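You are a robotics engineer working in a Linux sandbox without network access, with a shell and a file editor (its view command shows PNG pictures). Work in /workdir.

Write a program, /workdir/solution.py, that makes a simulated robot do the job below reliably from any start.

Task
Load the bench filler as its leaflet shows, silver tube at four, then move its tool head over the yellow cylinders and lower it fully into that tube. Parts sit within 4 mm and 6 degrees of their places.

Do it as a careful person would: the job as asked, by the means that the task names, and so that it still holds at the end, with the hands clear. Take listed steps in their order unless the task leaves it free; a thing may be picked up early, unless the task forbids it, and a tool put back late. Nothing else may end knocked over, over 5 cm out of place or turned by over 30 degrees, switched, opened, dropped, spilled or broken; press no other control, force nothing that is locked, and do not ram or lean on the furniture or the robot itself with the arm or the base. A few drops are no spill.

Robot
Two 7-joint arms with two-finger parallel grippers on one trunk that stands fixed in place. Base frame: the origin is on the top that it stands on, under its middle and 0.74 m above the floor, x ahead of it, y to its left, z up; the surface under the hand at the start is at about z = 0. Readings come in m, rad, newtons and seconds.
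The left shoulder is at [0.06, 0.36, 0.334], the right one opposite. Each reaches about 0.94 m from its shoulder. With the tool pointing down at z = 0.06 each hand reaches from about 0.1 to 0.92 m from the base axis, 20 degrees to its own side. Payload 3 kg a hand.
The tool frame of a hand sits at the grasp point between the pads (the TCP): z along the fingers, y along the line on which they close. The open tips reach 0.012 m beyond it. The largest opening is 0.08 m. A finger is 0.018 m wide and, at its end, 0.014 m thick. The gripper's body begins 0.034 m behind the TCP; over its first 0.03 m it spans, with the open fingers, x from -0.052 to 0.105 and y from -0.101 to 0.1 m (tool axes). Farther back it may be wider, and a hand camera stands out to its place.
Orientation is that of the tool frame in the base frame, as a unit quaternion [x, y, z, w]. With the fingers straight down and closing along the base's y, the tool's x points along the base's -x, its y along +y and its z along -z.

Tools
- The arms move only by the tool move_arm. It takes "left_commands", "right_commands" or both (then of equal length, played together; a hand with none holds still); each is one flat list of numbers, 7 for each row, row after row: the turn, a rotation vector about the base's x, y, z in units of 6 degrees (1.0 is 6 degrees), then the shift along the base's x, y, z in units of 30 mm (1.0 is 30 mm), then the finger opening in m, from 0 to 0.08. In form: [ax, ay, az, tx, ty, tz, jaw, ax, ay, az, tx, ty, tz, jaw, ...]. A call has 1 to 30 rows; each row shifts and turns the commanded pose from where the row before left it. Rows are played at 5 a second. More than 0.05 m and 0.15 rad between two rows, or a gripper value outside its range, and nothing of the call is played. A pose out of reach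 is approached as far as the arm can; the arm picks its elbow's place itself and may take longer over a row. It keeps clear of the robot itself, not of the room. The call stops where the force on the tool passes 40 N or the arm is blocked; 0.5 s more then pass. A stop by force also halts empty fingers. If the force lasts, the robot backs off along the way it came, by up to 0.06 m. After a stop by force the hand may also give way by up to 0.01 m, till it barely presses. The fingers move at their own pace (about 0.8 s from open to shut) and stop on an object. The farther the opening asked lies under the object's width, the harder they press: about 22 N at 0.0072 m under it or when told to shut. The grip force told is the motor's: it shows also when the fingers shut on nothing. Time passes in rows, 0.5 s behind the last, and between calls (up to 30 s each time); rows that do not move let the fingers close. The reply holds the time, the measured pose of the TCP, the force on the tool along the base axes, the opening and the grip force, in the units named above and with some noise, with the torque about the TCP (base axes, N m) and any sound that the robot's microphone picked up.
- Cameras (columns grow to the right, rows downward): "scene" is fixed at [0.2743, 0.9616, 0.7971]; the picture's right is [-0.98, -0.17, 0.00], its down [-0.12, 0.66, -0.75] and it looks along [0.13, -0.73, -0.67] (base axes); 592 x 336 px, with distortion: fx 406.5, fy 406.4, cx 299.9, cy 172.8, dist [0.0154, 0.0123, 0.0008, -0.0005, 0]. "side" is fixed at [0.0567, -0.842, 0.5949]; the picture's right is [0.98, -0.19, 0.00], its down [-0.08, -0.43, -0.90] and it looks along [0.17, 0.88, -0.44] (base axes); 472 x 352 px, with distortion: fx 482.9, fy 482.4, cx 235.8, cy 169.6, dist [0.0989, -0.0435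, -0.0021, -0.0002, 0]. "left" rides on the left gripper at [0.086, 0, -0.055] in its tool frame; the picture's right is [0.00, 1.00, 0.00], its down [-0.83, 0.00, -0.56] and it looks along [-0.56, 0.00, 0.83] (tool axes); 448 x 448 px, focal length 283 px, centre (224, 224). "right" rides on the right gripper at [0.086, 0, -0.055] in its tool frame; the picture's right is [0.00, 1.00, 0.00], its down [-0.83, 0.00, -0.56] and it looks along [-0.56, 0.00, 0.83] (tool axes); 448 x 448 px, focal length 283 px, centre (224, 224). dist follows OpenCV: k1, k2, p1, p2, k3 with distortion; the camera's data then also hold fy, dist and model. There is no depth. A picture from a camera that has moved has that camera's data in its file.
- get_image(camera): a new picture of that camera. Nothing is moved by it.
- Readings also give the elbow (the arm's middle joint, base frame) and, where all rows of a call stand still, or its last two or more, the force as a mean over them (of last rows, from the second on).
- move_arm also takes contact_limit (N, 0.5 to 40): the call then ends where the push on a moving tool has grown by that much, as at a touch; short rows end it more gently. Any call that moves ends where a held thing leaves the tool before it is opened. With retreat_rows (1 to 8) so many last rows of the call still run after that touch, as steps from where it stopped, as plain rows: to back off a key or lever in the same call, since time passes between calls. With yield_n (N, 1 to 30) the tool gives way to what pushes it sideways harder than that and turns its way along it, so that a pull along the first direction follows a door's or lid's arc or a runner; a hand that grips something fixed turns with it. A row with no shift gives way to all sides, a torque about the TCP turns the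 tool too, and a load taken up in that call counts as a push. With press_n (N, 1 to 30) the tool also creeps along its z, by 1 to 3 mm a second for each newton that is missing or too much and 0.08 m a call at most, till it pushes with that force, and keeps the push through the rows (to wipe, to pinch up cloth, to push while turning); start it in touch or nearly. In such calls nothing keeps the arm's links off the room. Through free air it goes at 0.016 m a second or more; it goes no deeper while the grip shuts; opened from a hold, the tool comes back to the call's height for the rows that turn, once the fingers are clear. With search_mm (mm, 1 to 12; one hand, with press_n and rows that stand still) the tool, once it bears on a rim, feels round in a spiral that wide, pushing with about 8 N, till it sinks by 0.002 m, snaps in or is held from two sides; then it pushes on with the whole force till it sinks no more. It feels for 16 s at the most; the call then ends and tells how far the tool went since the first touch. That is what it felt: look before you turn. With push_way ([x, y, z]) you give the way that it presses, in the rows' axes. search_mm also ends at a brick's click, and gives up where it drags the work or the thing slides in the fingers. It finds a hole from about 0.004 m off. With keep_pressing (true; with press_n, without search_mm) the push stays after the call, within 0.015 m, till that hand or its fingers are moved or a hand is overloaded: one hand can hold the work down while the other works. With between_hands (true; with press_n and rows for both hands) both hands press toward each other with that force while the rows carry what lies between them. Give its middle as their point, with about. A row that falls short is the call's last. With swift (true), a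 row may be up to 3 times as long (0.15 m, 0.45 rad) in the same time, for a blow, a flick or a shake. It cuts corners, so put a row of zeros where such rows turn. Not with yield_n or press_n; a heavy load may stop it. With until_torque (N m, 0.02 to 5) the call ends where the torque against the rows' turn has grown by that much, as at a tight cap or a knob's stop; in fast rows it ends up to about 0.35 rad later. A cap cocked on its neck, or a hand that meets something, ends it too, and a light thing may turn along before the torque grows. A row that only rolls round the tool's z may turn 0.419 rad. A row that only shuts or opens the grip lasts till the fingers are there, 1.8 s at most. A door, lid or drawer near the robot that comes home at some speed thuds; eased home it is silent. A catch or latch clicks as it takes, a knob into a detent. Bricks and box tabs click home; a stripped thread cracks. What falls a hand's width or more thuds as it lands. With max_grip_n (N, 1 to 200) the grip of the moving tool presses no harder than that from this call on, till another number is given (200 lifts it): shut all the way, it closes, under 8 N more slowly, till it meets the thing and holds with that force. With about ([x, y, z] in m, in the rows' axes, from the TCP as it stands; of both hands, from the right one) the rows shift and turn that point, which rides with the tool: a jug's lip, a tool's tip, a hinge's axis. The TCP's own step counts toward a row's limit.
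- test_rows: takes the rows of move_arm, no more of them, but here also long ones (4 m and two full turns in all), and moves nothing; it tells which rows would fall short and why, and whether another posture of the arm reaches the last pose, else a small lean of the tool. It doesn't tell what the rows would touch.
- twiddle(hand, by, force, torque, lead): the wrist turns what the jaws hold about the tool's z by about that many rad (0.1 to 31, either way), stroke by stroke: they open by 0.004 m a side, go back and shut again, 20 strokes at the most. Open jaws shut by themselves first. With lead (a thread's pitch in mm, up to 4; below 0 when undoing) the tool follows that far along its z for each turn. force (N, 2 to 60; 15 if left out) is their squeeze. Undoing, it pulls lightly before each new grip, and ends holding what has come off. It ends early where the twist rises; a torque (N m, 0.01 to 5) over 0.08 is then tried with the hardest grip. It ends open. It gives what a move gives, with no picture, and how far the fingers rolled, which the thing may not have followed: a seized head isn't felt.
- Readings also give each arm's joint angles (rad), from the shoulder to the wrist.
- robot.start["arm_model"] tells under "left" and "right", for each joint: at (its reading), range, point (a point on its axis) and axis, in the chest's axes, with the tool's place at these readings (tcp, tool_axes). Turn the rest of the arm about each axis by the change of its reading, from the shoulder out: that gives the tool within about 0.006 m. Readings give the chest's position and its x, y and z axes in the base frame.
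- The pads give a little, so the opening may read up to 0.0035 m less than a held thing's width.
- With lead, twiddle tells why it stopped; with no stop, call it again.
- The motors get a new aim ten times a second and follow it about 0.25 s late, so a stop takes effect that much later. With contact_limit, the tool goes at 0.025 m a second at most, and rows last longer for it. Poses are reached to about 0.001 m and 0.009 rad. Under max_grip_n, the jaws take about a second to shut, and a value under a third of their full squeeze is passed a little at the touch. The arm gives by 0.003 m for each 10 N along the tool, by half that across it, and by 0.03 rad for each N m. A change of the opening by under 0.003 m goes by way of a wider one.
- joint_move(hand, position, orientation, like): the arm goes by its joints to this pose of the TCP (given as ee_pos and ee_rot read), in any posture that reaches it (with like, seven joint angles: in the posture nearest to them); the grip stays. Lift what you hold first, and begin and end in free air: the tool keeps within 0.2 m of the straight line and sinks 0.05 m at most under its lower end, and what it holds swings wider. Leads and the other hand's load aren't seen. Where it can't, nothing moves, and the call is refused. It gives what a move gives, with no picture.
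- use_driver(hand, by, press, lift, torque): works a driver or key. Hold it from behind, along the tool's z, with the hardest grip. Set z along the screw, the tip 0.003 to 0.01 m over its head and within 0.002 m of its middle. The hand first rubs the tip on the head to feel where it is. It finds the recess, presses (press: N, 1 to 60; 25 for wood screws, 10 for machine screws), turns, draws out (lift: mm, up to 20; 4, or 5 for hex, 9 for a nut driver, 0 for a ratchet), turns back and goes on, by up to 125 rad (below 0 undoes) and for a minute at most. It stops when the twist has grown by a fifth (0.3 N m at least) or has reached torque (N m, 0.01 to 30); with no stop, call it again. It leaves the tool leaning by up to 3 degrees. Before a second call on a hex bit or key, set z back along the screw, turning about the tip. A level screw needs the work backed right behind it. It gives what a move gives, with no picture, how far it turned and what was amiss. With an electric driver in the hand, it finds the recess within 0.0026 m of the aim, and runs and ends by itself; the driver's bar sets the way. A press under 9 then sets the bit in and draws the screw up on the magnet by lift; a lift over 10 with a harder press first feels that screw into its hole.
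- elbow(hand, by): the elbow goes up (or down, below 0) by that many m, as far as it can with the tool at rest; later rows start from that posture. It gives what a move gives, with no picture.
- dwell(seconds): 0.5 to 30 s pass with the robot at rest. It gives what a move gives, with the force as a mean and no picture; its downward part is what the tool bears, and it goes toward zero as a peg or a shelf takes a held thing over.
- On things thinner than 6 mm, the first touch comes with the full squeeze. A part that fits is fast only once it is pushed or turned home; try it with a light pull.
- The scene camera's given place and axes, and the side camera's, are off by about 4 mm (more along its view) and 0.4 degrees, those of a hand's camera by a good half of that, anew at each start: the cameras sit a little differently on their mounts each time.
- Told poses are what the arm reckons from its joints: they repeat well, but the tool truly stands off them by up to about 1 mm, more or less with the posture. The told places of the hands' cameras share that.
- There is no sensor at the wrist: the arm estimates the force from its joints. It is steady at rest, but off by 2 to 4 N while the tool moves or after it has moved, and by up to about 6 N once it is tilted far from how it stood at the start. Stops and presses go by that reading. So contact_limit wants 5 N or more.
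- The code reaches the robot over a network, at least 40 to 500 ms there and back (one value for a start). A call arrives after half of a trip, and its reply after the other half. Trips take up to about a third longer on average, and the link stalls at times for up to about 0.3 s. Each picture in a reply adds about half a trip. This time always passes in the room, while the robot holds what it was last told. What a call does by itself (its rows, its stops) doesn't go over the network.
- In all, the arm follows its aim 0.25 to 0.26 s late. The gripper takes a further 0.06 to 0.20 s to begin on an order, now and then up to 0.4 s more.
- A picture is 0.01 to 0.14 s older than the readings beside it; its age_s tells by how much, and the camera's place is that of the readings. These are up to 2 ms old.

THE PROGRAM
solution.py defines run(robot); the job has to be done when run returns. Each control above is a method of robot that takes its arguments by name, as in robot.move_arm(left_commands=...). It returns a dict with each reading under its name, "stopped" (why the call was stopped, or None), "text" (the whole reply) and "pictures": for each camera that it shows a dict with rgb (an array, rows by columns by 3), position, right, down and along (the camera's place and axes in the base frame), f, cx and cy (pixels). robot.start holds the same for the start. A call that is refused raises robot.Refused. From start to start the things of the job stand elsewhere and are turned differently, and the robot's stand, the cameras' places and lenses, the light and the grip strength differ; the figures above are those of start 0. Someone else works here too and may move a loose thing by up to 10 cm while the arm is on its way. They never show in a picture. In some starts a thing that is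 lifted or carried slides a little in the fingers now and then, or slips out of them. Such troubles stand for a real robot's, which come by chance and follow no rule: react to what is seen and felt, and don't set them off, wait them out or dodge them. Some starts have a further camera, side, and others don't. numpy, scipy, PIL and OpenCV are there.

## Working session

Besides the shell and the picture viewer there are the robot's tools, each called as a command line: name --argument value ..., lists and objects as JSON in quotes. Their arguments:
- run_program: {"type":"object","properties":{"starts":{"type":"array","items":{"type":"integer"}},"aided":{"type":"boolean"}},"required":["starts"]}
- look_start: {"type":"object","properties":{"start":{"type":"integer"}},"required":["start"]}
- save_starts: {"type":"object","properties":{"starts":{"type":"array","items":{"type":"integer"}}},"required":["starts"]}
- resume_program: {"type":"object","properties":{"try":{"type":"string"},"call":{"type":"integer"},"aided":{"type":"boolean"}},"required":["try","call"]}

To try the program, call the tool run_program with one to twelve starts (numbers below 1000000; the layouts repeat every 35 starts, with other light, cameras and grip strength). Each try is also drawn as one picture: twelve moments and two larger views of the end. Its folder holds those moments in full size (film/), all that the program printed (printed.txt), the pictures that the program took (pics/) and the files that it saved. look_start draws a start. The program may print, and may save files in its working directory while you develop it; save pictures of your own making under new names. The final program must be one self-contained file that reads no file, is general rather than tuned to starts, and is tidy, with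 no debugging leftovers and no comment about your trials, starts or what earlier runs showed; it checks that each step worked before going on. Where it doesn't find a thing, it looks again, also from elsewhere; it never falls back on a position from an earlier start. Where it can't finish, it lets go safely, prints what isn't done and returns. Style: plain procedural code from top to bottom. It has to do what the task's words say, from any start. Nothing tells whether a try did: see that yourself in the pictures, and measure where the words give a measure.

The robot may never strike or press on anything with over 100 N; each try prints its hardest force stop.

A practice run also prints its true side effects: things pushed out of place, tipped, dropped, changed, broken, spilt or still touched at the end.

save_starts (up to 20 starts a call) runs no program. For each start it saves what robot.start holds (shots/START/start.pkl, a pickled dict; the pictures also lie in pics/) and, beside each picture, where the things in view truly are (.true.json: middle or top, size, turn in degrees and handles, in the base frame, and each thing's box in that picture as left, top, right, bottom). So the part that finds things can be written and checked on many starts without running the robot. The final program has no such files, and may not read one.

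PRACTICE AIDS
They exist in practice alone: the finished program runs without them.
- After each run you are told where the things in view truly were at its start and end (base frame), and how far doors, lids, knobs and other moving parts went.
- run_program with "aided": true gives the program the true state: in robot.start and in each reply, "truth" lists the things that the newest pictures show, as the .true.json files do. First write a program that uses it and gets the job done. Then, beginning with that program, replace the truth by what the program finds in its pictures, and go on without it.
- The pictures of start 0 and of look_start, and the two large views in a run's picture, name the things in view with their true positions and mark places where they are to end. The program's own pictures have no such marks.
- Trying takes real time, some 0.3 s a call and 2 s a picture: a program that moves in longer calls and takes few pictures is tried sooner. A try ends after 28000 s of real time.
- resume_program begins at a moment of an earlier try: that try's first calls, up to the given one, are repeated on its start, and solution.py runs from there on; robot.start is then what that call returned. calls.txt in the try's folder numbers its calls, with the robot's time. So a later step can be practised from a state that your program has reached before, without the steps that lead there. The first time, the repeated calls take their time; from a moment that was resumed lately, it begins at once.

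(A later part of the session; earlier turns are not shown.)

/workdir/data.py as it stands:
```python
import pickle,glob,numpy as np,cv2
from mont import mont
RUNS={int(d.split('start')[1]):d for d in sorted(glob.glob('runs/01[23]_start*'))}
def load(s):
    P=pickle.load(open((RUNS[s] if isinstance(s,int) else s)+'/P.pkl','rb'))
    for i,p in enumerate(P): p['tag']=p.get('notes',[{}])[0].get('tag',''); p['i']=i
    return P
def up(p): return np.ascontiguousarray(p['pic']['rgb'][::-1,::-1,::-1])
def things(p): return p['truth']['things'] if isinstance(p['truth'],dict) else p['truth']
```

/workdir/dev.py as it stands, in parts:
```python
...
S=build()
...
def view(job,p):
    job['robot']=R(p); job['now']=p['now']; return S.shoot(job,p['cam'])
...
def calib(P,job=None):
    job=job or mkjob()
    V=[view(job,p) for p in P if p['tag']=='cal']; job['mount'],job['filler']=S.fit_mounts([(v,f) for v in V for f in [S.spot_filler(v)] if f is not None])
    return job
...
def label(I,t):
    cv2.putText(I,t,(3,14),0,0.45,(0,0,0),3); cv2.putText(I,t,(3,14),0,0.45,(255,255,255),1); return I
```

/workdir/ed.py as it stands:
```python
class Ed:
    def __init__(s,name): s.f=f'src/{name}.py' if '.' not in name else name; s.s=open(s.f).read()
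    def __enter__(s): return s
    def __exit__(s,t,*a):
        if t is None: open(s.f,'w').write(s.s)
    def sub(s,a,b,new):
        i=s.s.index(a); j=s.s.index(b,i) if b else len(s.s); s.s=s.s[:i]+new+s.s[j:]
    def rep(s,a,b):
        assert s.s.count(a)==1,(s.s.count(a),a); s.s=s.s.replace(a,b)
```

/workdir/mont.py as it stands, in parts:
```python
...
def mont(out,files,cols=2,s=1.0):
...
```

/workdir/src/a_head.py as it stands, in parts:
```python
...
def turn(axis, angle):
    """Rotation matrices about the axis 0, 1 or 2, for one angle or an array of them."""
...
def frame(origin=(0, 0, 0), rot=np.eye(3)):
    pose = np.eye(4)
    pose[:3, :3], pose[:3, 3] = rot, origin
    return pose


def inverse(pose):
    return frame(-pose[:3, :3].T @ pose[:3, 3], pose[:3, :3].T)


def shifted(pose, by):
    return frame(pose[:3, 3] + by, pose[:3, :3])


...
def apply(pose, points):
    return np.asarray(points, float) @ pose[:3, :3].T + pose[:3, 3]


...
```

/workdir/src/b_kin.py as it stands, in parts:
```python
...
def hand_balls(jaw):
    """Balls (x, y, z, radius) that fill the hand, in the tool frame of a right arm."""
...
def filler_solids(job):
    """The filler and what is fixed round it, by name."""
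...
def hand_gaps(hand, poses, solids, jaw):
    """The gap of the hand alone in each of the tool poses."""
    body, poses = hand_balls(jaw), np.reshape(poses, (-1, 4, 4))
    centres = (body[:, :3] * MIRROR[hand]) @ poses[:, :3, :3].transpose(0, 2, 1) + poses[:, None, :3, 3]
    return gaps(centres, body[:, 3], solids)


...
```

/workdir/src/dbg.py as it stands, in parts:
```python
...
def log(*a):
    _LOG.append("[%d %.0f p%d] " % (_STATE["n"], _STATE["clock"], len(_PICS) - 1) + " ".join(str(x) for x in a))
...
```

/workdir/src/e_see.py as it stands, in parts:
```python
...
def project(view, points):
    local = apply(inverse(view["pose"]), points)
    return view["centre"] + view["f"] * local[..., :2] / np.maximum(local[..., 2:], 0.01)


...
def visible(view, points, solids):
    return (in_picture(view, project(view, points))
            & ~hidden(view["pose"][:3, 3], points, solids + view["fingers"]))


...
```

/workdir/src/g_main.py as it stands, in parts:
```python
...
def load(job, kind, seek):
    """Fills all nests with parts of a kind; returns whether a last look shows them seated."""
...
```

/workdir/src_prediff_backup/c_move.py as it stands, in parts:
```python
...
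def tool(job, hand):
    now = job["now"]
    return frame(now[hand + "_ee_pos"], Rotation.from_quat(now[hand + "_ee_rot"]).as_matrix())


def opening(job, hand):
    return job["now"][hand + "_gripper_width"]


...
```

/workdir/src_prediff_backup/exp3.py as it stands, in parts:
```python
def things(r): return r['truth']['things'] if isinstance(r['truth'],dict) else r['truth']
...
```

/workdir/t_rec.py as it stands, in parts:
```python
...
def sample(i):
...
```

View /workdir/v/leaf.png

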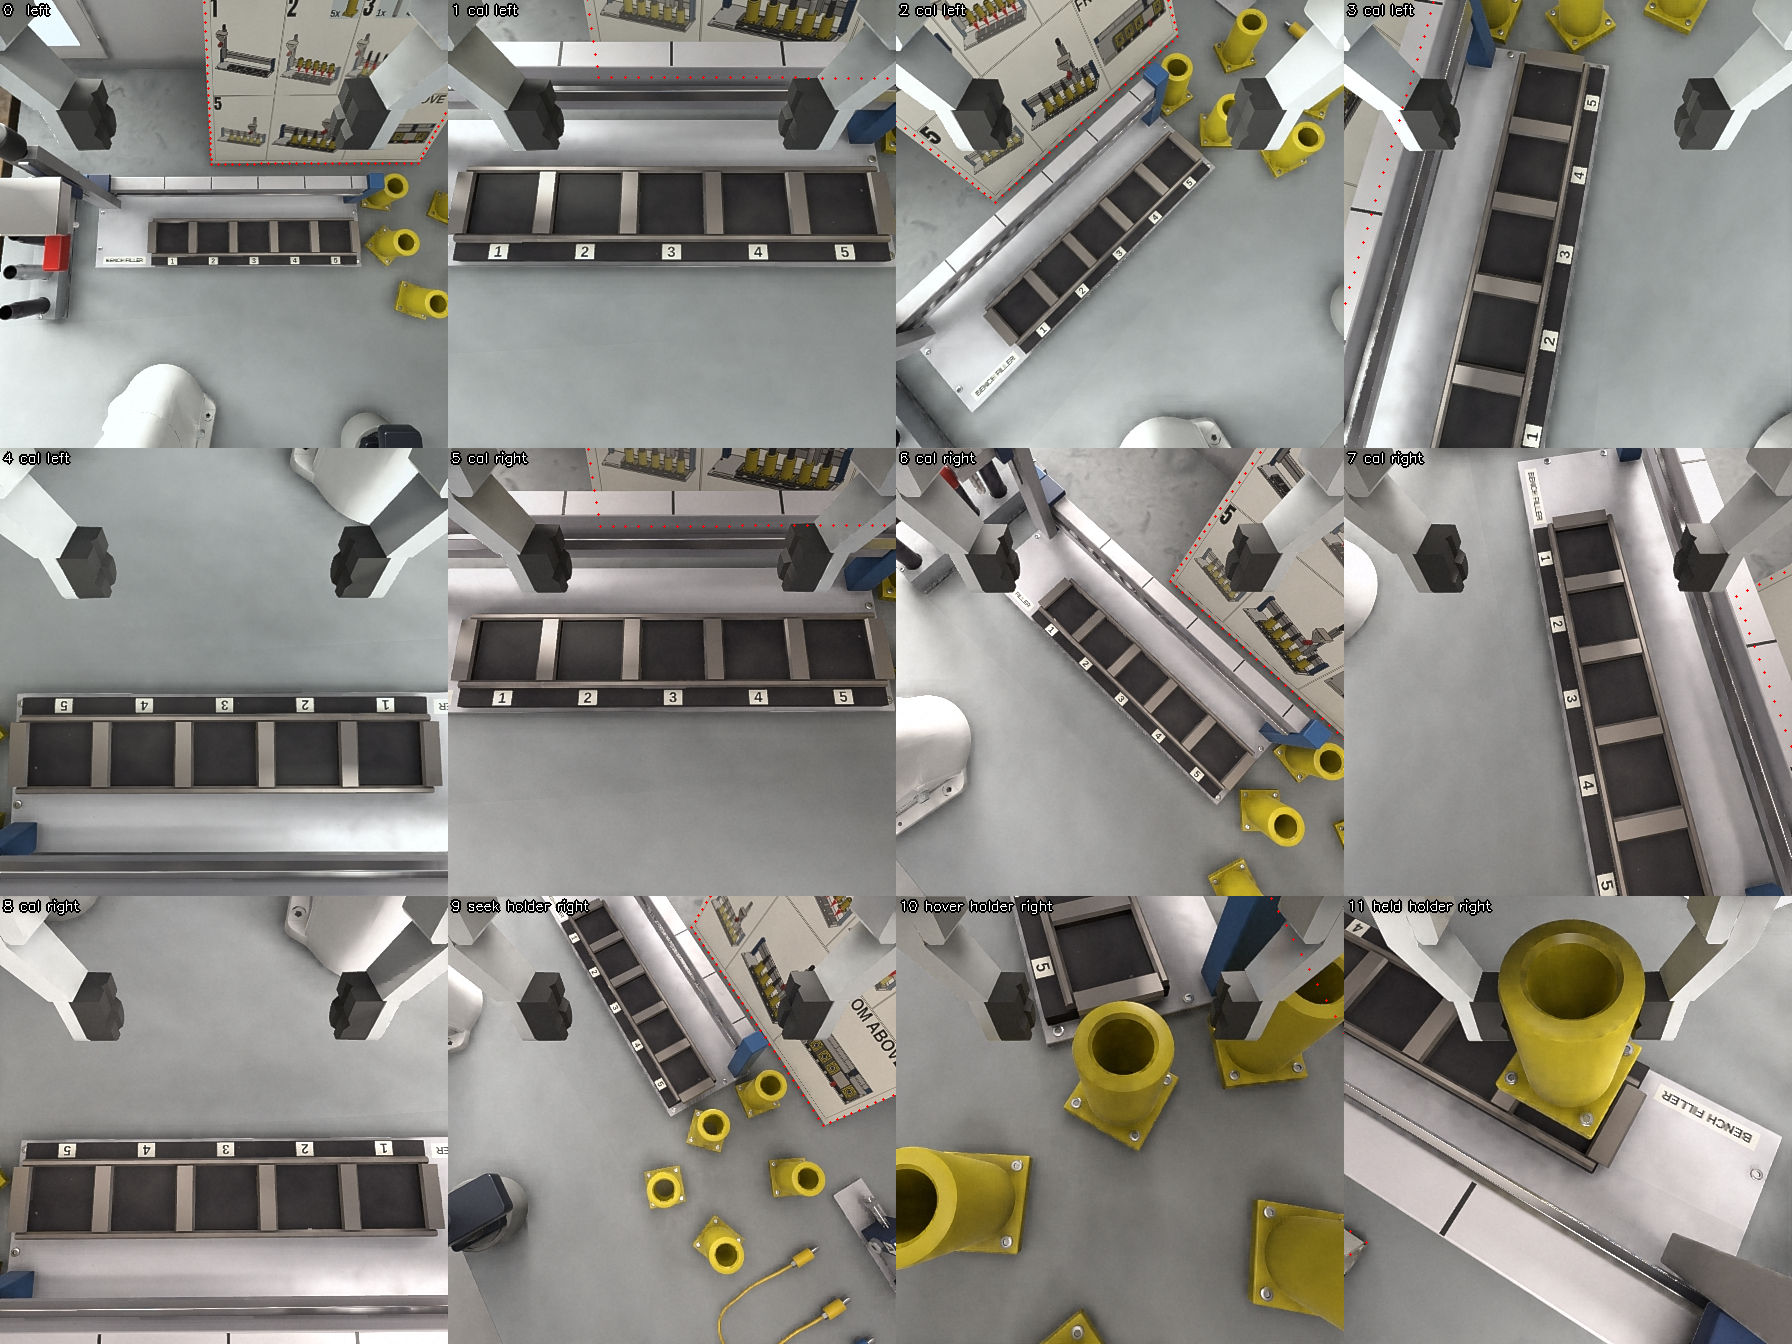

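```bash
cd /workdir && cp -r src src_preleaf_backup && python - <<'E'
from ed import Ed
with Ed('a_head') as e:
    e.rep('''SILVER_NEST = 4
''','''SILVER_NEST = 4
CARD_WIDTH, CARD_LENGTH, CARD_LEAN = 0.42, 0.328, 0.63
''')
with Ed('e_see') as e:
    e.rep('''def spot_head(job, view):''','''def spot_leaflet(job, views):
    """The pose of the cream card behind the filler, at the middle of its foot, or None."""
    def rim(inset):
        side = CARD_WIDTH / 2 - inset
        corners = np.array([(0, -side, CARD_LENGTH), (0, -side, inset), (0, side, inset), (0, side, CARD_LENGTH)])
        points = np.vstack(np.linspace(corners[:-1], corners[1:], 16)[1:-1])
        return np.vstack([apply(pose, points) for pose in poses])

    place, solids = np.array([0.15, -0.15, 0]), [filler_solids(job)["rail"]]
    for scale in (1, 0.4, 0.15):
        places = place + scale * job["random"].normal(0, (0.02, 0.05, 0.05), (400, 3))
        poses = [job["filler"] @ frame((x, y, 0), turn(2, yaw) @ turn(1, CARD_LEAN)) for x, y, yaw in places]
        inner, outer = rim(0.002 + 0.014 * scale), rim(-0.002 - 0.014 * scale)
        plain = sum(visible(view, inner, solids) * visible(view, outer, solids) * np.clip(
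            (sample(view["yellow"], project(view, inner)) - sample(view["yellow"], project(view, outer))) / 0.04,
            -1, 1) for view in views).reshape(len(poses), -1).sum(axis=1)
        place = places[np.argmax(plain)]
    log("leaflet", place, "plain %.0f" % plain.max())  #DBG
    return poses[np.argmax(plain)] if plain.max() > 20 else None


def spot_head(job, view):''')
E
cat > t52.py <<'E'
from dev import *
from multiprocessing import Pool
def one(d):
    try: P=load(d); job=calib(P)
    except Exception as e: return d+' none'
    job['random']=np.random.default_rng(0); job['leaflet']=None
    L=[t for p in P if p['truth'] for t in things(p) if 'leaflet' in t['name']][0]
    T=S.frame((*L['centre'][:2],0),S.turn(2,np.radians(L['yaw']+90)))@S.frame((-.0965,0,0))
    n=max(p['i'] for p in P if p['tag']=='cal'); out=[]
    S.log=lambda *a:out.append(a[-1])
    t=time.time(); F=S.spot_leaflet(job,[view(job,p) for p in P[:n+1] if p['tag']=='cal'])
    if F is None: return d+' NOT FOUND '+out[-1]
    return f"{d[5:]} {(1000*(F-T)[:2,3]).round()} {np.degrees(np.arctan2(-F[0,1],F[1,1]))-L['yaw']-90:.1f} {out[-1]} {time.time()-t:.1f}s"
for r in Pool(2).imap(one,sorted(glob.glob('runs/01[2378]_*')+glob.glob('runs/02[2-9]*'))): print(r)
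E
OMP_NUM_THREADS=1 python t52.py
```

```text
runs/012_start0 NOT FOUND plain 11
012_start1 [1. 4.] 0.3 plain 31 0.6s
013_start10 [3. 3.] 0.1 plain 32 0.6s
013_start11 [4. 5.] -0.1 plain 27 0.6s
runs/013_start12 NOT FOUND plain 17
013_start2 [3. 3.] 0.8 plain 25 0.7s
runs/013_start4 NOT FOUND plain 11
runs/013_start5 NOT FOUND plain 14
runs/013_start6 NOT FOUND plain 13
013_start7 [2. 4.] -0.2 plain 34 0.7s
013_start8 [2. 2.] 0.1 plain 25 0.7s
013_start9 [ 3. 27.] 0.7 plain 23 0.7s
runs/017_start0 NOT FOUND plain 14
017_start1 [1. 1.] 0.2 plain 30 0.7s
runs/017_start3 NOT FOUND plain 12
017_start5 [39.  4.] 4.7 plain 20 0.7s
018_start10 [2. 1.] -0.4 plain 24 0.5s
018_start2 [ 2. -1.] 0.4 plain 25 0.6s
018_start4 [5. 3.] 1.3 plain 24 0.7s
018_start5 [39.  3.] 5.7 plain 20 0.7s
runs/018_start6 NOT FOUND plain 18
018_start7 [1. 4.] 0.6 plain 31 0.7s
018_start8 [3. 2.] 0.2 plain 24 0.7s
018_start9 [3. 2.] 0.2 plain 28 0.6s
runs/022_start15 NOT FOUND plain 20
022_start16 [2. 1.] -0.5 plain 28 0.7s
runs/022_start17 NOT FOUND plain 7
runs/022_start18 NOT FOUND plain 10
022_start19 [1. 1.] 0.8 plain 24 0.7s
022_start2 [1. 3.] 0.3 plain 26 0.6s
022_start20 [ 0. -2.] 0.1 plain 25 0.7s
022_start21 [3. 2.] 0.1 plain 30 0.7s
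runs/022_start22 NOT FOUND plain 19
runs/022_start5 NOT FOUND plain 20
runs/023_start17 NOT FOUND plain 9
runs/023_start18 NOT FOUND plain 9
023_start23 [ 1. 58.] 0.1 plain 22 0.7s
023_start24 [2. 3.] 0.3 plain 26 0.7s
runs/024_start3 none
runs/025_start25 NOT FOUND plain 17
runs/025_start26 NOT FOUND plain 19
runs/025_start27 NOT FOUND plain 14
026_start28 [3. 2.] -0.2 plain 35 0.7s
runs/026_start29 NOT FOUND plain 15
runs/027_start30 NOT FOUND plain 8
027_start31 [2. 5.] 0.2 plain 36 0.7s
027_start32 [1. 2.] -0.1 plain 26 0.7s
runs/027_start33 NOT FOUND plain 18
```

```bash
cd /workdir && grep -v " jm \|look " runs/027_start31/log.txt | cut -c1-190 | awk -F'[][ ]' '$2>=125 && $2<=250' | grep -v "locate holder 1 standing 0.[789]" | head -70
```

```text
[126 168 p24]   held share 0.95 change [0.1 0.1 0.1] [ 0.1 -0.   0.2] true [0.36, 0.119, 0.065] err [-0.3  0.3 -0.4] tilt 0.1/0 yaw 0.3
[126 168 p24]   target share 0.96 [-0.1  0.1 -0. ] [0.3597 0.1193 0.016 ]
[127 169 p24]   before [-0.1  0.1 13.5] [ 0.02 -0.07  0.23]
[128 171 p24]   down [ 0.5  0.3 -0.2] [-1.4 -0.2  2.7]
[132 174 p25]   locate holder 1 seated 0.96 true [0.36, 0.119, 0.051] err [-0.2  0.5  0. ] tilt 0.1/0 yaw 0.2
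[132 174 p25] CARRY holder 4 right cost 3.50 [ 0.4431 -0.0497  0.058 ] [ 0.28  0.2  -0.94] to [0.36   0.0432 0.016 ] [ 0.8   0.25 -0.1   2.62  0.06 -0.08 -3.11]
[136 181 p25] TEXT move_arm stopped in row 1 (right hand): the force on the tool passed its limit at 40 N (the readings are from after the stop); the commanded pose is now the measured one [
[137 182 p25] CARRY holder 4 right cost 3.50 [ 0.4431 -0.0497  0.058 ] [ 0.28  0.2  -0.94] to [0.36   0.0432 0.016 ] [ 0.8   0.25 -0.1   2.62  0.06 -0.08 -3.11]
[141 185 p26]   adjust [ 0.1 -0.4 -0. ] [-0.  -0.   0.8]
[143 188 p26] TEXT move_arm stopped in row 5 (right hand): the force on the tool changed by as much as was asked; the commanded pose now lies on the row's line, as far along as the tool got 
[144 189 p26] TEXT move_arm stopped in row 5 (right hand): the force on the tool changed by as much as was asked; the commanded pose now lies on the row's line, as far along as the tool got 
[144 189 p26] NOT GRIPPED 0.0677 [ 0.0005  0.0004 -0.0192]
[144 189 p26]   forget holder 4 [ 0.4431 -0.05    0.035 ]
[150 198 p27] CARRY holder 5 left cost 4.31 [ 0.4432 -0.0493  0.058 ] [ 0.41  0.29 -0.87] to [0.36   0.0432 0.016 ] [ 1.12  0.43 -0.21  2.15 -0.72  0.69 -1.  ]
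[154 209 p27] TEXT joint_move stopped (left hand): the force on the tool passed its limit at 40 N (the readings are from after the stop); the commanded pose is now the measured one ['stopped
[154 209 p27] CARRY holder 5 left cost 4.57 [ 0.4432 -0.0493  0.058 ] [ 0.41  0.29 -0.87] to [0.36   0.0432 0.016 ] [ 1.97  0.8  -1.03  2.19  0.26  0.56 -1.67]
[159 215 p28]   adjust [ 0.8 -0.9  0. ] [0.  0.  0.8]
[161 217 p28] TEXT move_arm stopped in row 3 (left hand): the force on the tool changed by as much as was asked; the commanded pose now lies on the row's line, as far along as the tool got [
[162 218 p28] TEXT move_arm stopped in row 3 (left hand): the force on the tool changed by as much as was asked; the commanded pose now lies on the row's line, as far along as the tool got [
[162 218 p28] NOT GRIPPED 0.068 [ 0.0015  0.0019 -0.0332]
[162 218 p28]   forget holder 5 [ 0.444  -0.0501  0.035 ]
[170 228 p30]   locate holder 1 lying 0.37 true [0.443, -0.05, 0.035] err [ 11.3 -13.3 -10. ] tilt 95.2/0 yaw 34.8
[173 232 p31] CARRY holder 6 left cost 4.85 [ 0.4438 -0.0498  0.058 ] [ 0.28  0.2  -0.94] to [0.36   0.0432 0.016 ] [ 0.14  0.56  0.77  2.12 -1.04  0.88 -0.9 ]
[178 240 p32]   adjust [ 0.2 -0.2 -0. ] [0.  0.  0.9]
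[180 242 p32] TEXT move_arm stopped in row 2 (left hand): the force on the tool changed by as much as was asked; the commanded pose now lies on the row's line, as far along as the tool got [
[181 243 p32] TEXT move_arm stopped in row 3 (left hand): the force on the tool changed by as much as was asked; the commanded pose now lies on the row's line, as far along as the tool got [
[181 243 p32] NOT GRIPPED 0.0684 [ 0.0012  0.0002 -0.032 ]
[181 243 p32]   forget holder 6 [ 0.444  -0.0501  0.035 ]
[187 250 p33] CARRY holder 7 right cost 4.74 [ 0.4436 -0.05    0.058 ] [ 0.28  0.2  -0.94] to [0.36   0.0432 0.016 ] [ 0.37  0.27  0.15  2.53 -0.99 -0.01 -2.28]
[194 262 p34]   adjust [-0.5  0.1 -0. ] [ 0.   0.  -0.2]
[196 264 p34] TEXT move_arm stopped in row 4 (right hand): the force on the tool changed by as much as was asked; the commanded pose now lies on the row's line, as far along as the tool got 
[197 265 p34] TEXT move_arm stopped in row 3 (right hand): the force on the tool changed by as much as was asked; the commanded pose now lies on the row's line, as far along as the tool got 
[197 265 p34] NOT GRIPPED 0.0673 [ 0.0003  0.0004 -0.0234]
[197 265 p34]   forget holder 7 [ 0.4431 -0.0499  0.035 ]
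[199 268 p34] TEXT joint_move stopped (right hand): the force on the tool passed its limit at 52 N (the readings are from after the stop); the commanded pose is now the measured one ['stoppe
[200 269 p34] TEXT joint_move stopped (right hand): the force on the tool passed its limit at 46 N (the readings are from after the stop); the commanded pose is now the measured one ['stoppe
[204 276 p35] CARRY holder 8 right cost 4.30 [ 0.443  -0.0505  0.058 ] [ 0.28  0.2  -0.94] to [0.36   0.0432 0.016 ] [ 1.04  0.27 -0.2   2.56  0.84 -0.03 -0.61]
[208 283 p35] TEXT move_arm stopped in row 1 (right hand): the force on the tool passed its limit at 40 N (the readings are from after the stop); the commanded pose is now the measured one [
[209 284 p35] CARRY holder 8 right cost 4.30 [ 0.443  -0.0505  0.058 ] [ 0.28  0.2  -0.94] to [0.36   0.0432 0.016 ] [ 1.04  0.27 -0.2   2.56  0.84 -0.03 -0.61]
[213 287 p36]   adjust [-0.1  0.1 -0. ] [ 0. -0.  0.]
[215 289 p36] TEXT move_arm stopped in row 2 (right hand): the force on the tool changed by as much as was asked; the commanded pose now lies on the row's line, as far along as the tool got 
[216 290 p36] TEXT move_arm stopped in row 3 (right hand): the force on the tool changed by as much as was asked; the commanded pose now lies on the row's line, as far along as the tool got 
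[216 290 p36] NOT GRIPPED 0.0677 [ 0.0005  0.0003 -0.0391]
[216 290 p36]   forget holder 8 [ 0.4429 -0.0503  0.035 ]
[222 298 p37] CARRY holder 9 right cost 4.96 [ 0.4426 -0.0503  0.058 ] [ 0.28  0.2  -0.94] to [0.36   0.0432 0.016 ] [ 1.17  0.29 -0.3   2.53  1.02 -0.   -0.76]
[228 307 p38]   adjust [ 0.5 -0.2 -0. ] [-0.  -0.  -0.3]
[230 309 p38] TEXT move_arm stopped in row 3 (right hand): the force on the tool changed by as much as was asked; the commanded pose now lies on the row's line, as far along as the tool got 
[231 311 p38] TEXT move_arm stopped in row 4 (right hand): the force on the tool changed by as much as was asked; the commanded pose now lies on the row's line, as far along as the tool got 
[231 311 p38] NOT GRIPPED 0.0677 [ 0.0008 -0.0001 -0.0283]
[231 311 p38]   forget holder 9 [ 0.4431 -0.0505  0.035 ]
[237 321 p39] CARRY holder 10 left cost 2.92 [ 0.4438 -0.0501  0.058 ] [ 0.31  0.39 -0.87] to [ 0.3403 -0.1049 -0.0001] [ 0.13  0.71  0.9   1.99 -1.14  1.24 -0.57]
[242 330 p40]   adjust [ 0.3  0.6 -0. ] [ 0.   0.  -0.3]
[245 335 p40]   forget holder 10 [ 0.444  -0.0496  0.035 ]
[246 336 p40] put plan cost 0.52 [ 0.44  0.74  0.72  1.77 -0.54  1.39  0.12]
[249 339 p41]   held share 0.99 change [ 0.  -0.1  0.1] [-0.  -0.1 -0.1] true [0.34, -0.106, 0.085] err [0.  1.2 0. ] tilt 0.2/0 yaw -0.2
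```

```bash
cd /workdir && grep -n "^\[13[3-7] \|^\[14[0-6] \|^\[15[1-4] \|^\[19[89] \|^\[20[0-8] " runs/027_start31/log.txt | grep -v locate | cut -c1-200; sed -n 130,150p runs/027_start31/calls.txt | cut -c1-250; cat > t53.py <<'E'
from dev import *
P=load('runs/027_start31')
for i in (26,28,32,34): print(P[i]['now']['%s_ee_pos'%P[i]['cam']],P[i]['now']['%s_contact_force'%P[i]['cam']],P[i]['now']['%s_torque'%P[i]['cam']])
mont('v/a.png',[up(P[i]) for i in (25,26,27,28,36,40)],3)
E
python t53.py; ls runs/027_start31/film
```

```text
106:[134 178 p25]  jm right [ 0.377  -0.0164  0.1347] qerr 0.024 [1.665, 0.147, -0.81, 2.67, -0.075, 0.117, -2.611]
107:[135 180 p25]  jm right [ 0.4431 -0.0497  0.108 ] qerr 0.052 [0.778, 0.246, -0.086, 2.625, 0.003, -0.073, -3.077]
108:[136 181 p25] TEXT move_arm stopped in row 1 (right hand): the force on the tool passed its limit at 40 N (the readings are from after the stop); the commanded pose is now the measured one ['stopp
109:[137 182 p25] CARRY holder 4 right cost 3.50 [ 0.4431 -0.0497  0.058 ] [ 0.28  0.2  -0.94] to [0.36   0.0432 0.016 ] [ 0.8   0.25 -0.1   2.62  0.06 -0.08 -3.11]
112:[141 185 p26]   adjust [ 0.1 -0.4 -0. ] [-0.  -0.   0.8]
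113:[143 188 p26] TEXT move_arm stopped in row 5 (right hand): the force on the tool changed by as much as was asked; the commanded pose now lies on the row's line, as far along as the tool got ["stop
114:[144 189 p26] TEXT move_arm stopped in row 5 (right hand): the force on the tool changed by as much as was asked; the commanded pose now lies on the row's line, as far along as the tool got ["stop
115:[144 189 p26] NOT GRIPPED 0.0677 [ 0.0005  0.0004 -0.0192]
116:[144 189 p26]   forget holder 4 [ 0.4431 -0.05    0.035 ]
117:[146 192 p26]  jm right [ 0.4434 -0.0505  0.1391] qerr 0.019 [0.794, 0.148, -0.12, 2.635, -0.063, 0.01, -3.042]
122:[151 201 p27]  jm right [ 0.3964 -0.6432  0.5428] qerr 0.033 [-0.667, -0.351, -0.03, 1.902, -0.007, 1.587, 0.007]
123:[153 207 p27]  jm left [0.3192 0.1279 0.2793] qerr 0.025 [0.927, -0.414, 0.019, 2.639, -0.471, 1.204, -0.344]
124:[154 209 p27] TEXT joint_move stopped (left hand): the force on the tool passed its limit at 40 N (the readings are from after the stop); the commanded pose is now the measured one ['stopped (left
125:[154 209 p27]  jm left [ 0.4431 -0.0492  0.108 ] qerr 0.052 [1.077, 0.394, -0.157, 2.157, -0.716, 0.745, -0.979]
126:[154 209 p27] CARRY holder 5 left cost 4.57 [ 0.4432 -0.0493  0.058 ] [ 0.41  0.29 -0.87] to [0.36   0.0432 0.016 ] [ 1.97  0.8  -1.03  2.19  0.26  0.56 -1.67]
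165:[199 268 p34] TEXT joint_move stopped (right hand): the force on the tool passed its limit at 52 N (the readings are from after the stop); the commanded pose is now the measured one ['stopped (rig
166:[199 268 p34]  jm right [ 0.4432 -0.0795  0.2739] qerr 1.395 [0.337, 0.25, 0.202, 2.541, -0.949, 0.07, -2.211]
167:[200 269 p34] TEXT joint_move stopped (right hand): the force on the tool passed its limit at 46 N (the readings are from after the stop); the commanded pose is now the measured one ['stopped (rig
168:[200 269 p34]  jm right [ 0.4075 -0.1118  0.265 ] qerr 1.630 [0.368, 0.223, 0.195, 2.553, -0.913, 0.131, -2.084]
169:[201 273 p34]  jm right [ 0.3717 -0.05    0.265 ] qerr 0.038 [-0.358, -0.515, 1.108, 2.485, 0.559, 0.986, 0.36]
170:[202 274 p34] look right [ 0.4431 -0.0499  0.03  ] 0.33
172:[204 276 p35] CARRY holder 8 right cost 4.30 [ 0.443  -0.0505  0.058 ] [ 0.28  0.2  -0.94] to [0.36   0.0432 0.016 ] [ 1.04  0.27 -0.2   2.56  0.84 -0.03 -0.61]
173:[206 280 p35]  jm right [ 0.3728 -0.0975  0.2531] qerr 0.008 [0.356, -0.44, 0.38, 2.801, 0.461, 0.513, 0.106]
174:[207 282 p35]  jm right [ 0.443  -0.0505  0.108 ] qerr 0.045 [0.998, 0.264, -0.166, 2.566, 0.792, -0.037, -0.583]
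175:[208 283 p35] TEXT move_arm stopped in row 1 (right hand): the force on the tool passed its limit at 40 N (the readings are from after the stop); the commanded pose is now the measured one ['stopp
130 173.4 s move_arm
131 174.5 s dwell
132 174.6 s get_image
133 176.1 s move_arm
134 177.9 s joint_move
135 180.2 s joint_move
136 181.2 s move_arm
137 182.0 s move_arm
138 183.1 s joint_move
139 183.9 s move_arm
140 185.0 s dwell
141 185.1 s get_image
142 186.2 s move_arm
143 187.7 s move_arm
144 189.3 s move_arm
145 190.3 s move_arm
146 191.6 s joint_move
147 195.3 s joint_move
148 196.6 s move_arm
149 197.7 s dwell
150 198.0 s get_image
[0.4417, -0.05, 0.0994] [-6.0, -1.3, 3.8] [0.16, -0.06, 0.23]
[0.4409, -0.0516, 0.1001] [-5.0, -7.1, 6.1] [0.4, 0.02, 0.5]
[0.4424, -0.0512, 0.0997] [-3.4, -3.9, 4.5] [0.31, 0.08, 0.57]
[0.4421, -0.0496, 0.0982] [-4.2, 1.1, -1.3] [0.2, -0.23, 0.17]
00_0s.png
01_36s.png
02_59s.png
03_93s.png
04_132s.png
05_166s.png
06_231s.png
07_288s.png
08_396s.png
09_548s.png
10_610s.png
11_712s.png
```

View /workdir/v/a.png

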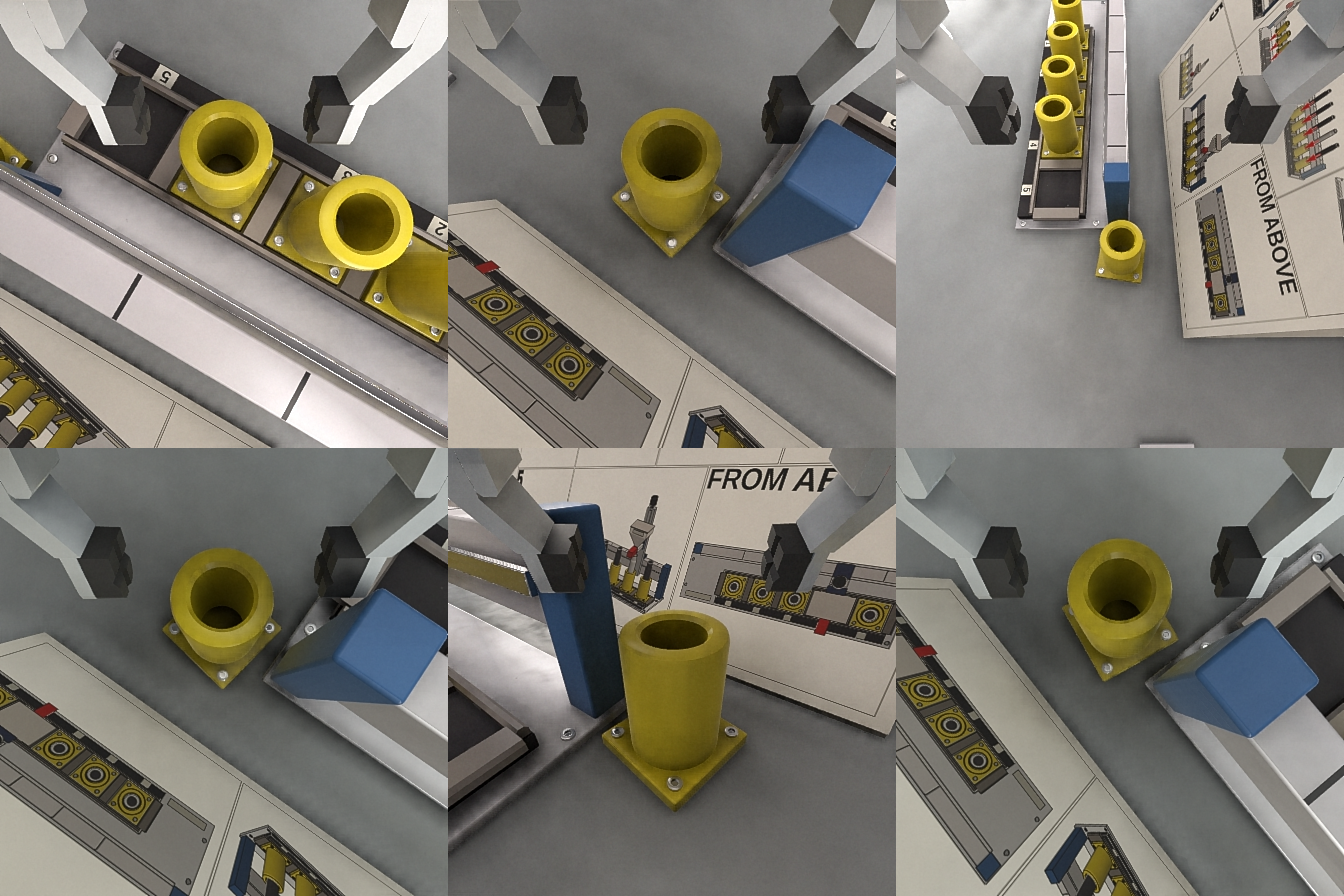

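```bash
cd /workdir && cat > t53.py <<'E'
from dev import *
import itertools
P=load('runs/027_start31'); job=calib(P); job['range']=None
def wire(I,v,solid,col,sc):
    T=S.inverse(solid[0]); h=solid[1]
    C=np.array(list(itertools.product(*[(-a,a) for a in h])))
    for a,b in itertools.combinations(C,2):
        if (a!=b).sum()==1:
            u=(S.project(v,S.apply(T,[a,b]))+.5)*sc-.5; cv2.line(I,tuple(np.round(u[0]).astype(int)),tuple(np.round(u[1]).astype(int)),col,1)
ims=[]
for i in (26,28,36,40):
    p=P[i]; v=view(job,p); I=cv2.resize(np.ascontiguousarray(p['pic']['rgb'][...,::-1]),None,fx=1.8,fy=1.8,interpolation=cv2.INTER_CUBIC)
    wire(I,v,S.filler_solids(job)['near post'],(0,0,255),1.8)
    h=p['cam']; T=S.tool(job,h)
    for b in S.hand_balls(S.opening(job,h))[-12:]:
        c=S.apply(T,b[:3]); u=(S.project(v,c)+.5)*1.8; cv2.circle(I,tuple(np.round(u).astype(int)),int(1.8*b[3]*v['f']/S.apply(S.inverse(v['pose']),c)[2]),(0,255,0),1)
    print(i,S.hand_gaps(h,[S.shifted(T,S.UP*z) for z in (.01,0,-.01,-.02,-.03,-.04)],[S.filler_solids(job)['near post']],S.opening(job,h)))
    ims.append(np.ascontiguousarray(I[::-1,::-1]))
mont('v/a.png',ims,2)
E
python t53.py
```

```text
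26 [0.0053 0.0053 0.0053 0.0053 0.0054 0.0054]
28 [0.0063 0.0063 0.0063 0.0063 0.0063 0.0063]
36 [0.0062 0.0062 0.0062 0.0062 0.0063 0.0063]
40 [0.0132 0.0132 0.0132 0.0132 0.0132 0.0132]
```

View /workdir/v/a.png

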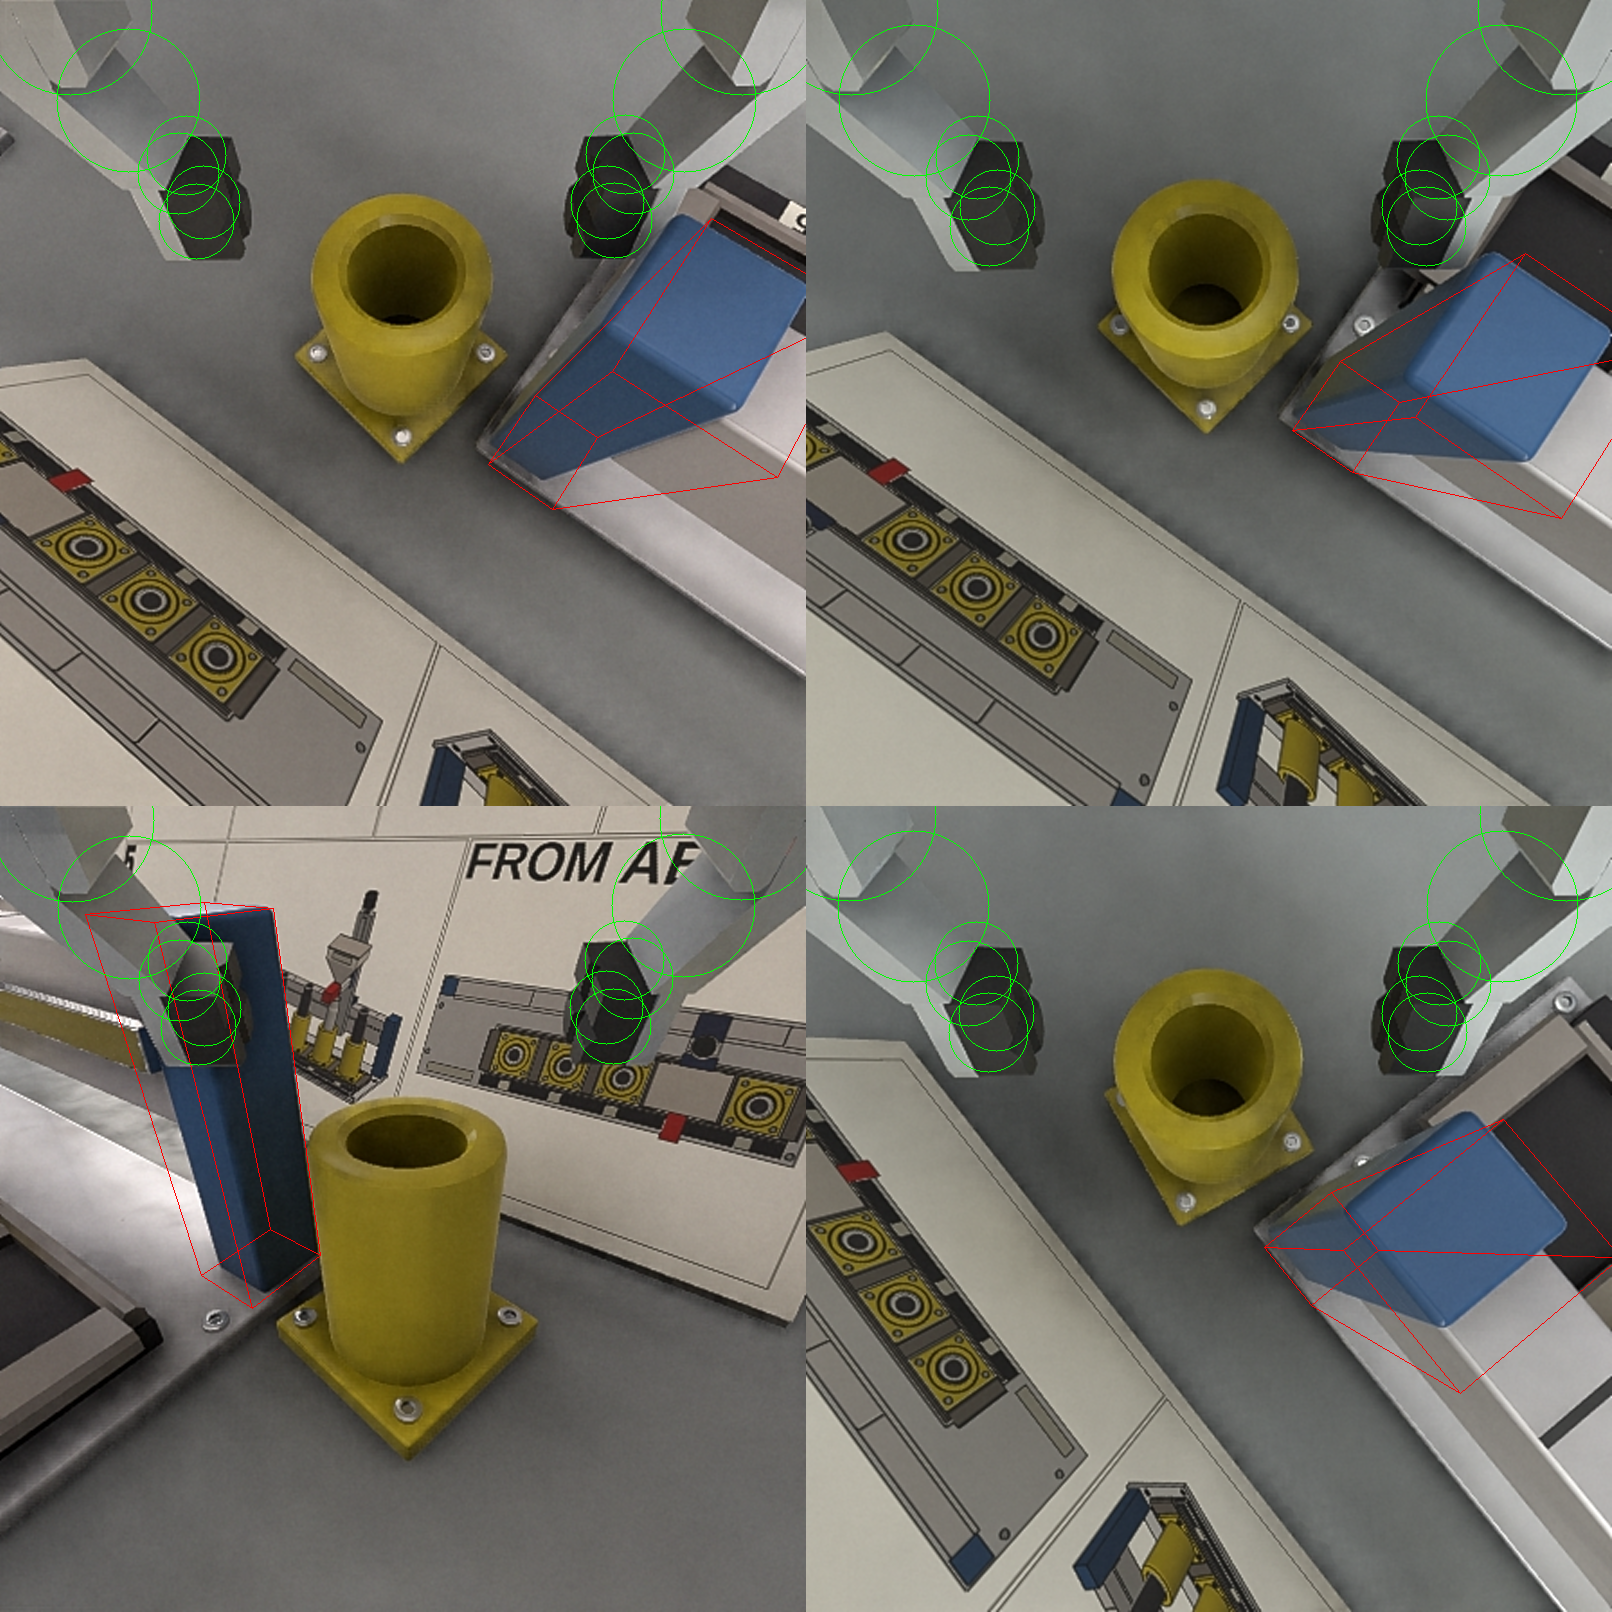

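```bash
cd /workdir && cat > t55.py <<'E'
from dev import *
import itertools
P=load('runs/027_start31'); job=calib(P)
def ortho(i,z,xr,yr,res=0.0004):
    v=view(job,P[i]); X,Y=np.meshgrid(np.arange(xr[1],xr[0],-res),np.arange(yr[1],yr[0],-res),indexing='ij')
    u=S.project(v,S.apply(job['filler'],np.stack([X,Y,0*X+z],-1))).astype(np.float32)
    I=cv2.remap(np.ascontiguousarray(P[i]['pic']['rgb'][...,::-1]),u[...,0],u[...,1],cv2.INTER_CUBIC)
    for n,s in S.filler_solids(job).items():
        T=S.inverse(job['filler'])@S.inverse(s[0]); h=s[1]+[s[2],s[2],0]
        if abs(T[2,3]+h[2]-z)<0.0075:
            a=T[:3,3]+h; b=T[:3,3]-h
            cv2.rectangle(I,(round((yr[1]-a[1])/res),round((xr[1]-a[0])/res)),(round((yr[1]-b[1])/res),round((xr[1]-b[0])/res)),(0,0,255),1)
    return label(I,f'{i} z={z}')
if __name__=='__main__':
    print([(p['i'],p['tag'],S.apply(S.inverse(job['filler']),view(job,p)['pose'][:3,3]).round(2).tolist()) for p in P if p['tag'] in('ref','head')])
    cv2.imwrite('v/a.png',np.vstack([ortho(i,z,(-.075,.125),(-.23,.34)) for i,z in ((3,.006),(7,.006),(0,.112))]))
E
python t55.py
```

```text
[(49, 'ref', [-0.3, -0.32, 0.41]), (50, 'ref', [-0.0, -0.48, 0.36]), (51, 'ref', [-0.13, 0.0, 0.43]), (52, 'ref', [0.09, -0.1, 0.47]), (53, 'ref', [0.02, 0.08, 0.53]), (54, 'ref', [0.23, 0.12, 0.36]), (55, 'ref', [0.23, 0.38, 0.36]), (56, 'ref', [0.0, 0.49, 0.47]), (57, 'ref', [-0.15, 0.58, 0.36]), (58, 'ref', [-0.47, 0.42, 0.47]), (59, 'ref', [-0.02, 0.36, 0.45]), (81, 'head', [-0.2, 0.28, 0.4]), (82, 'head', [-0.2, -0.05, 0.4]), (83, 'head', [-0.2, -0.1, 0.36])]
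```

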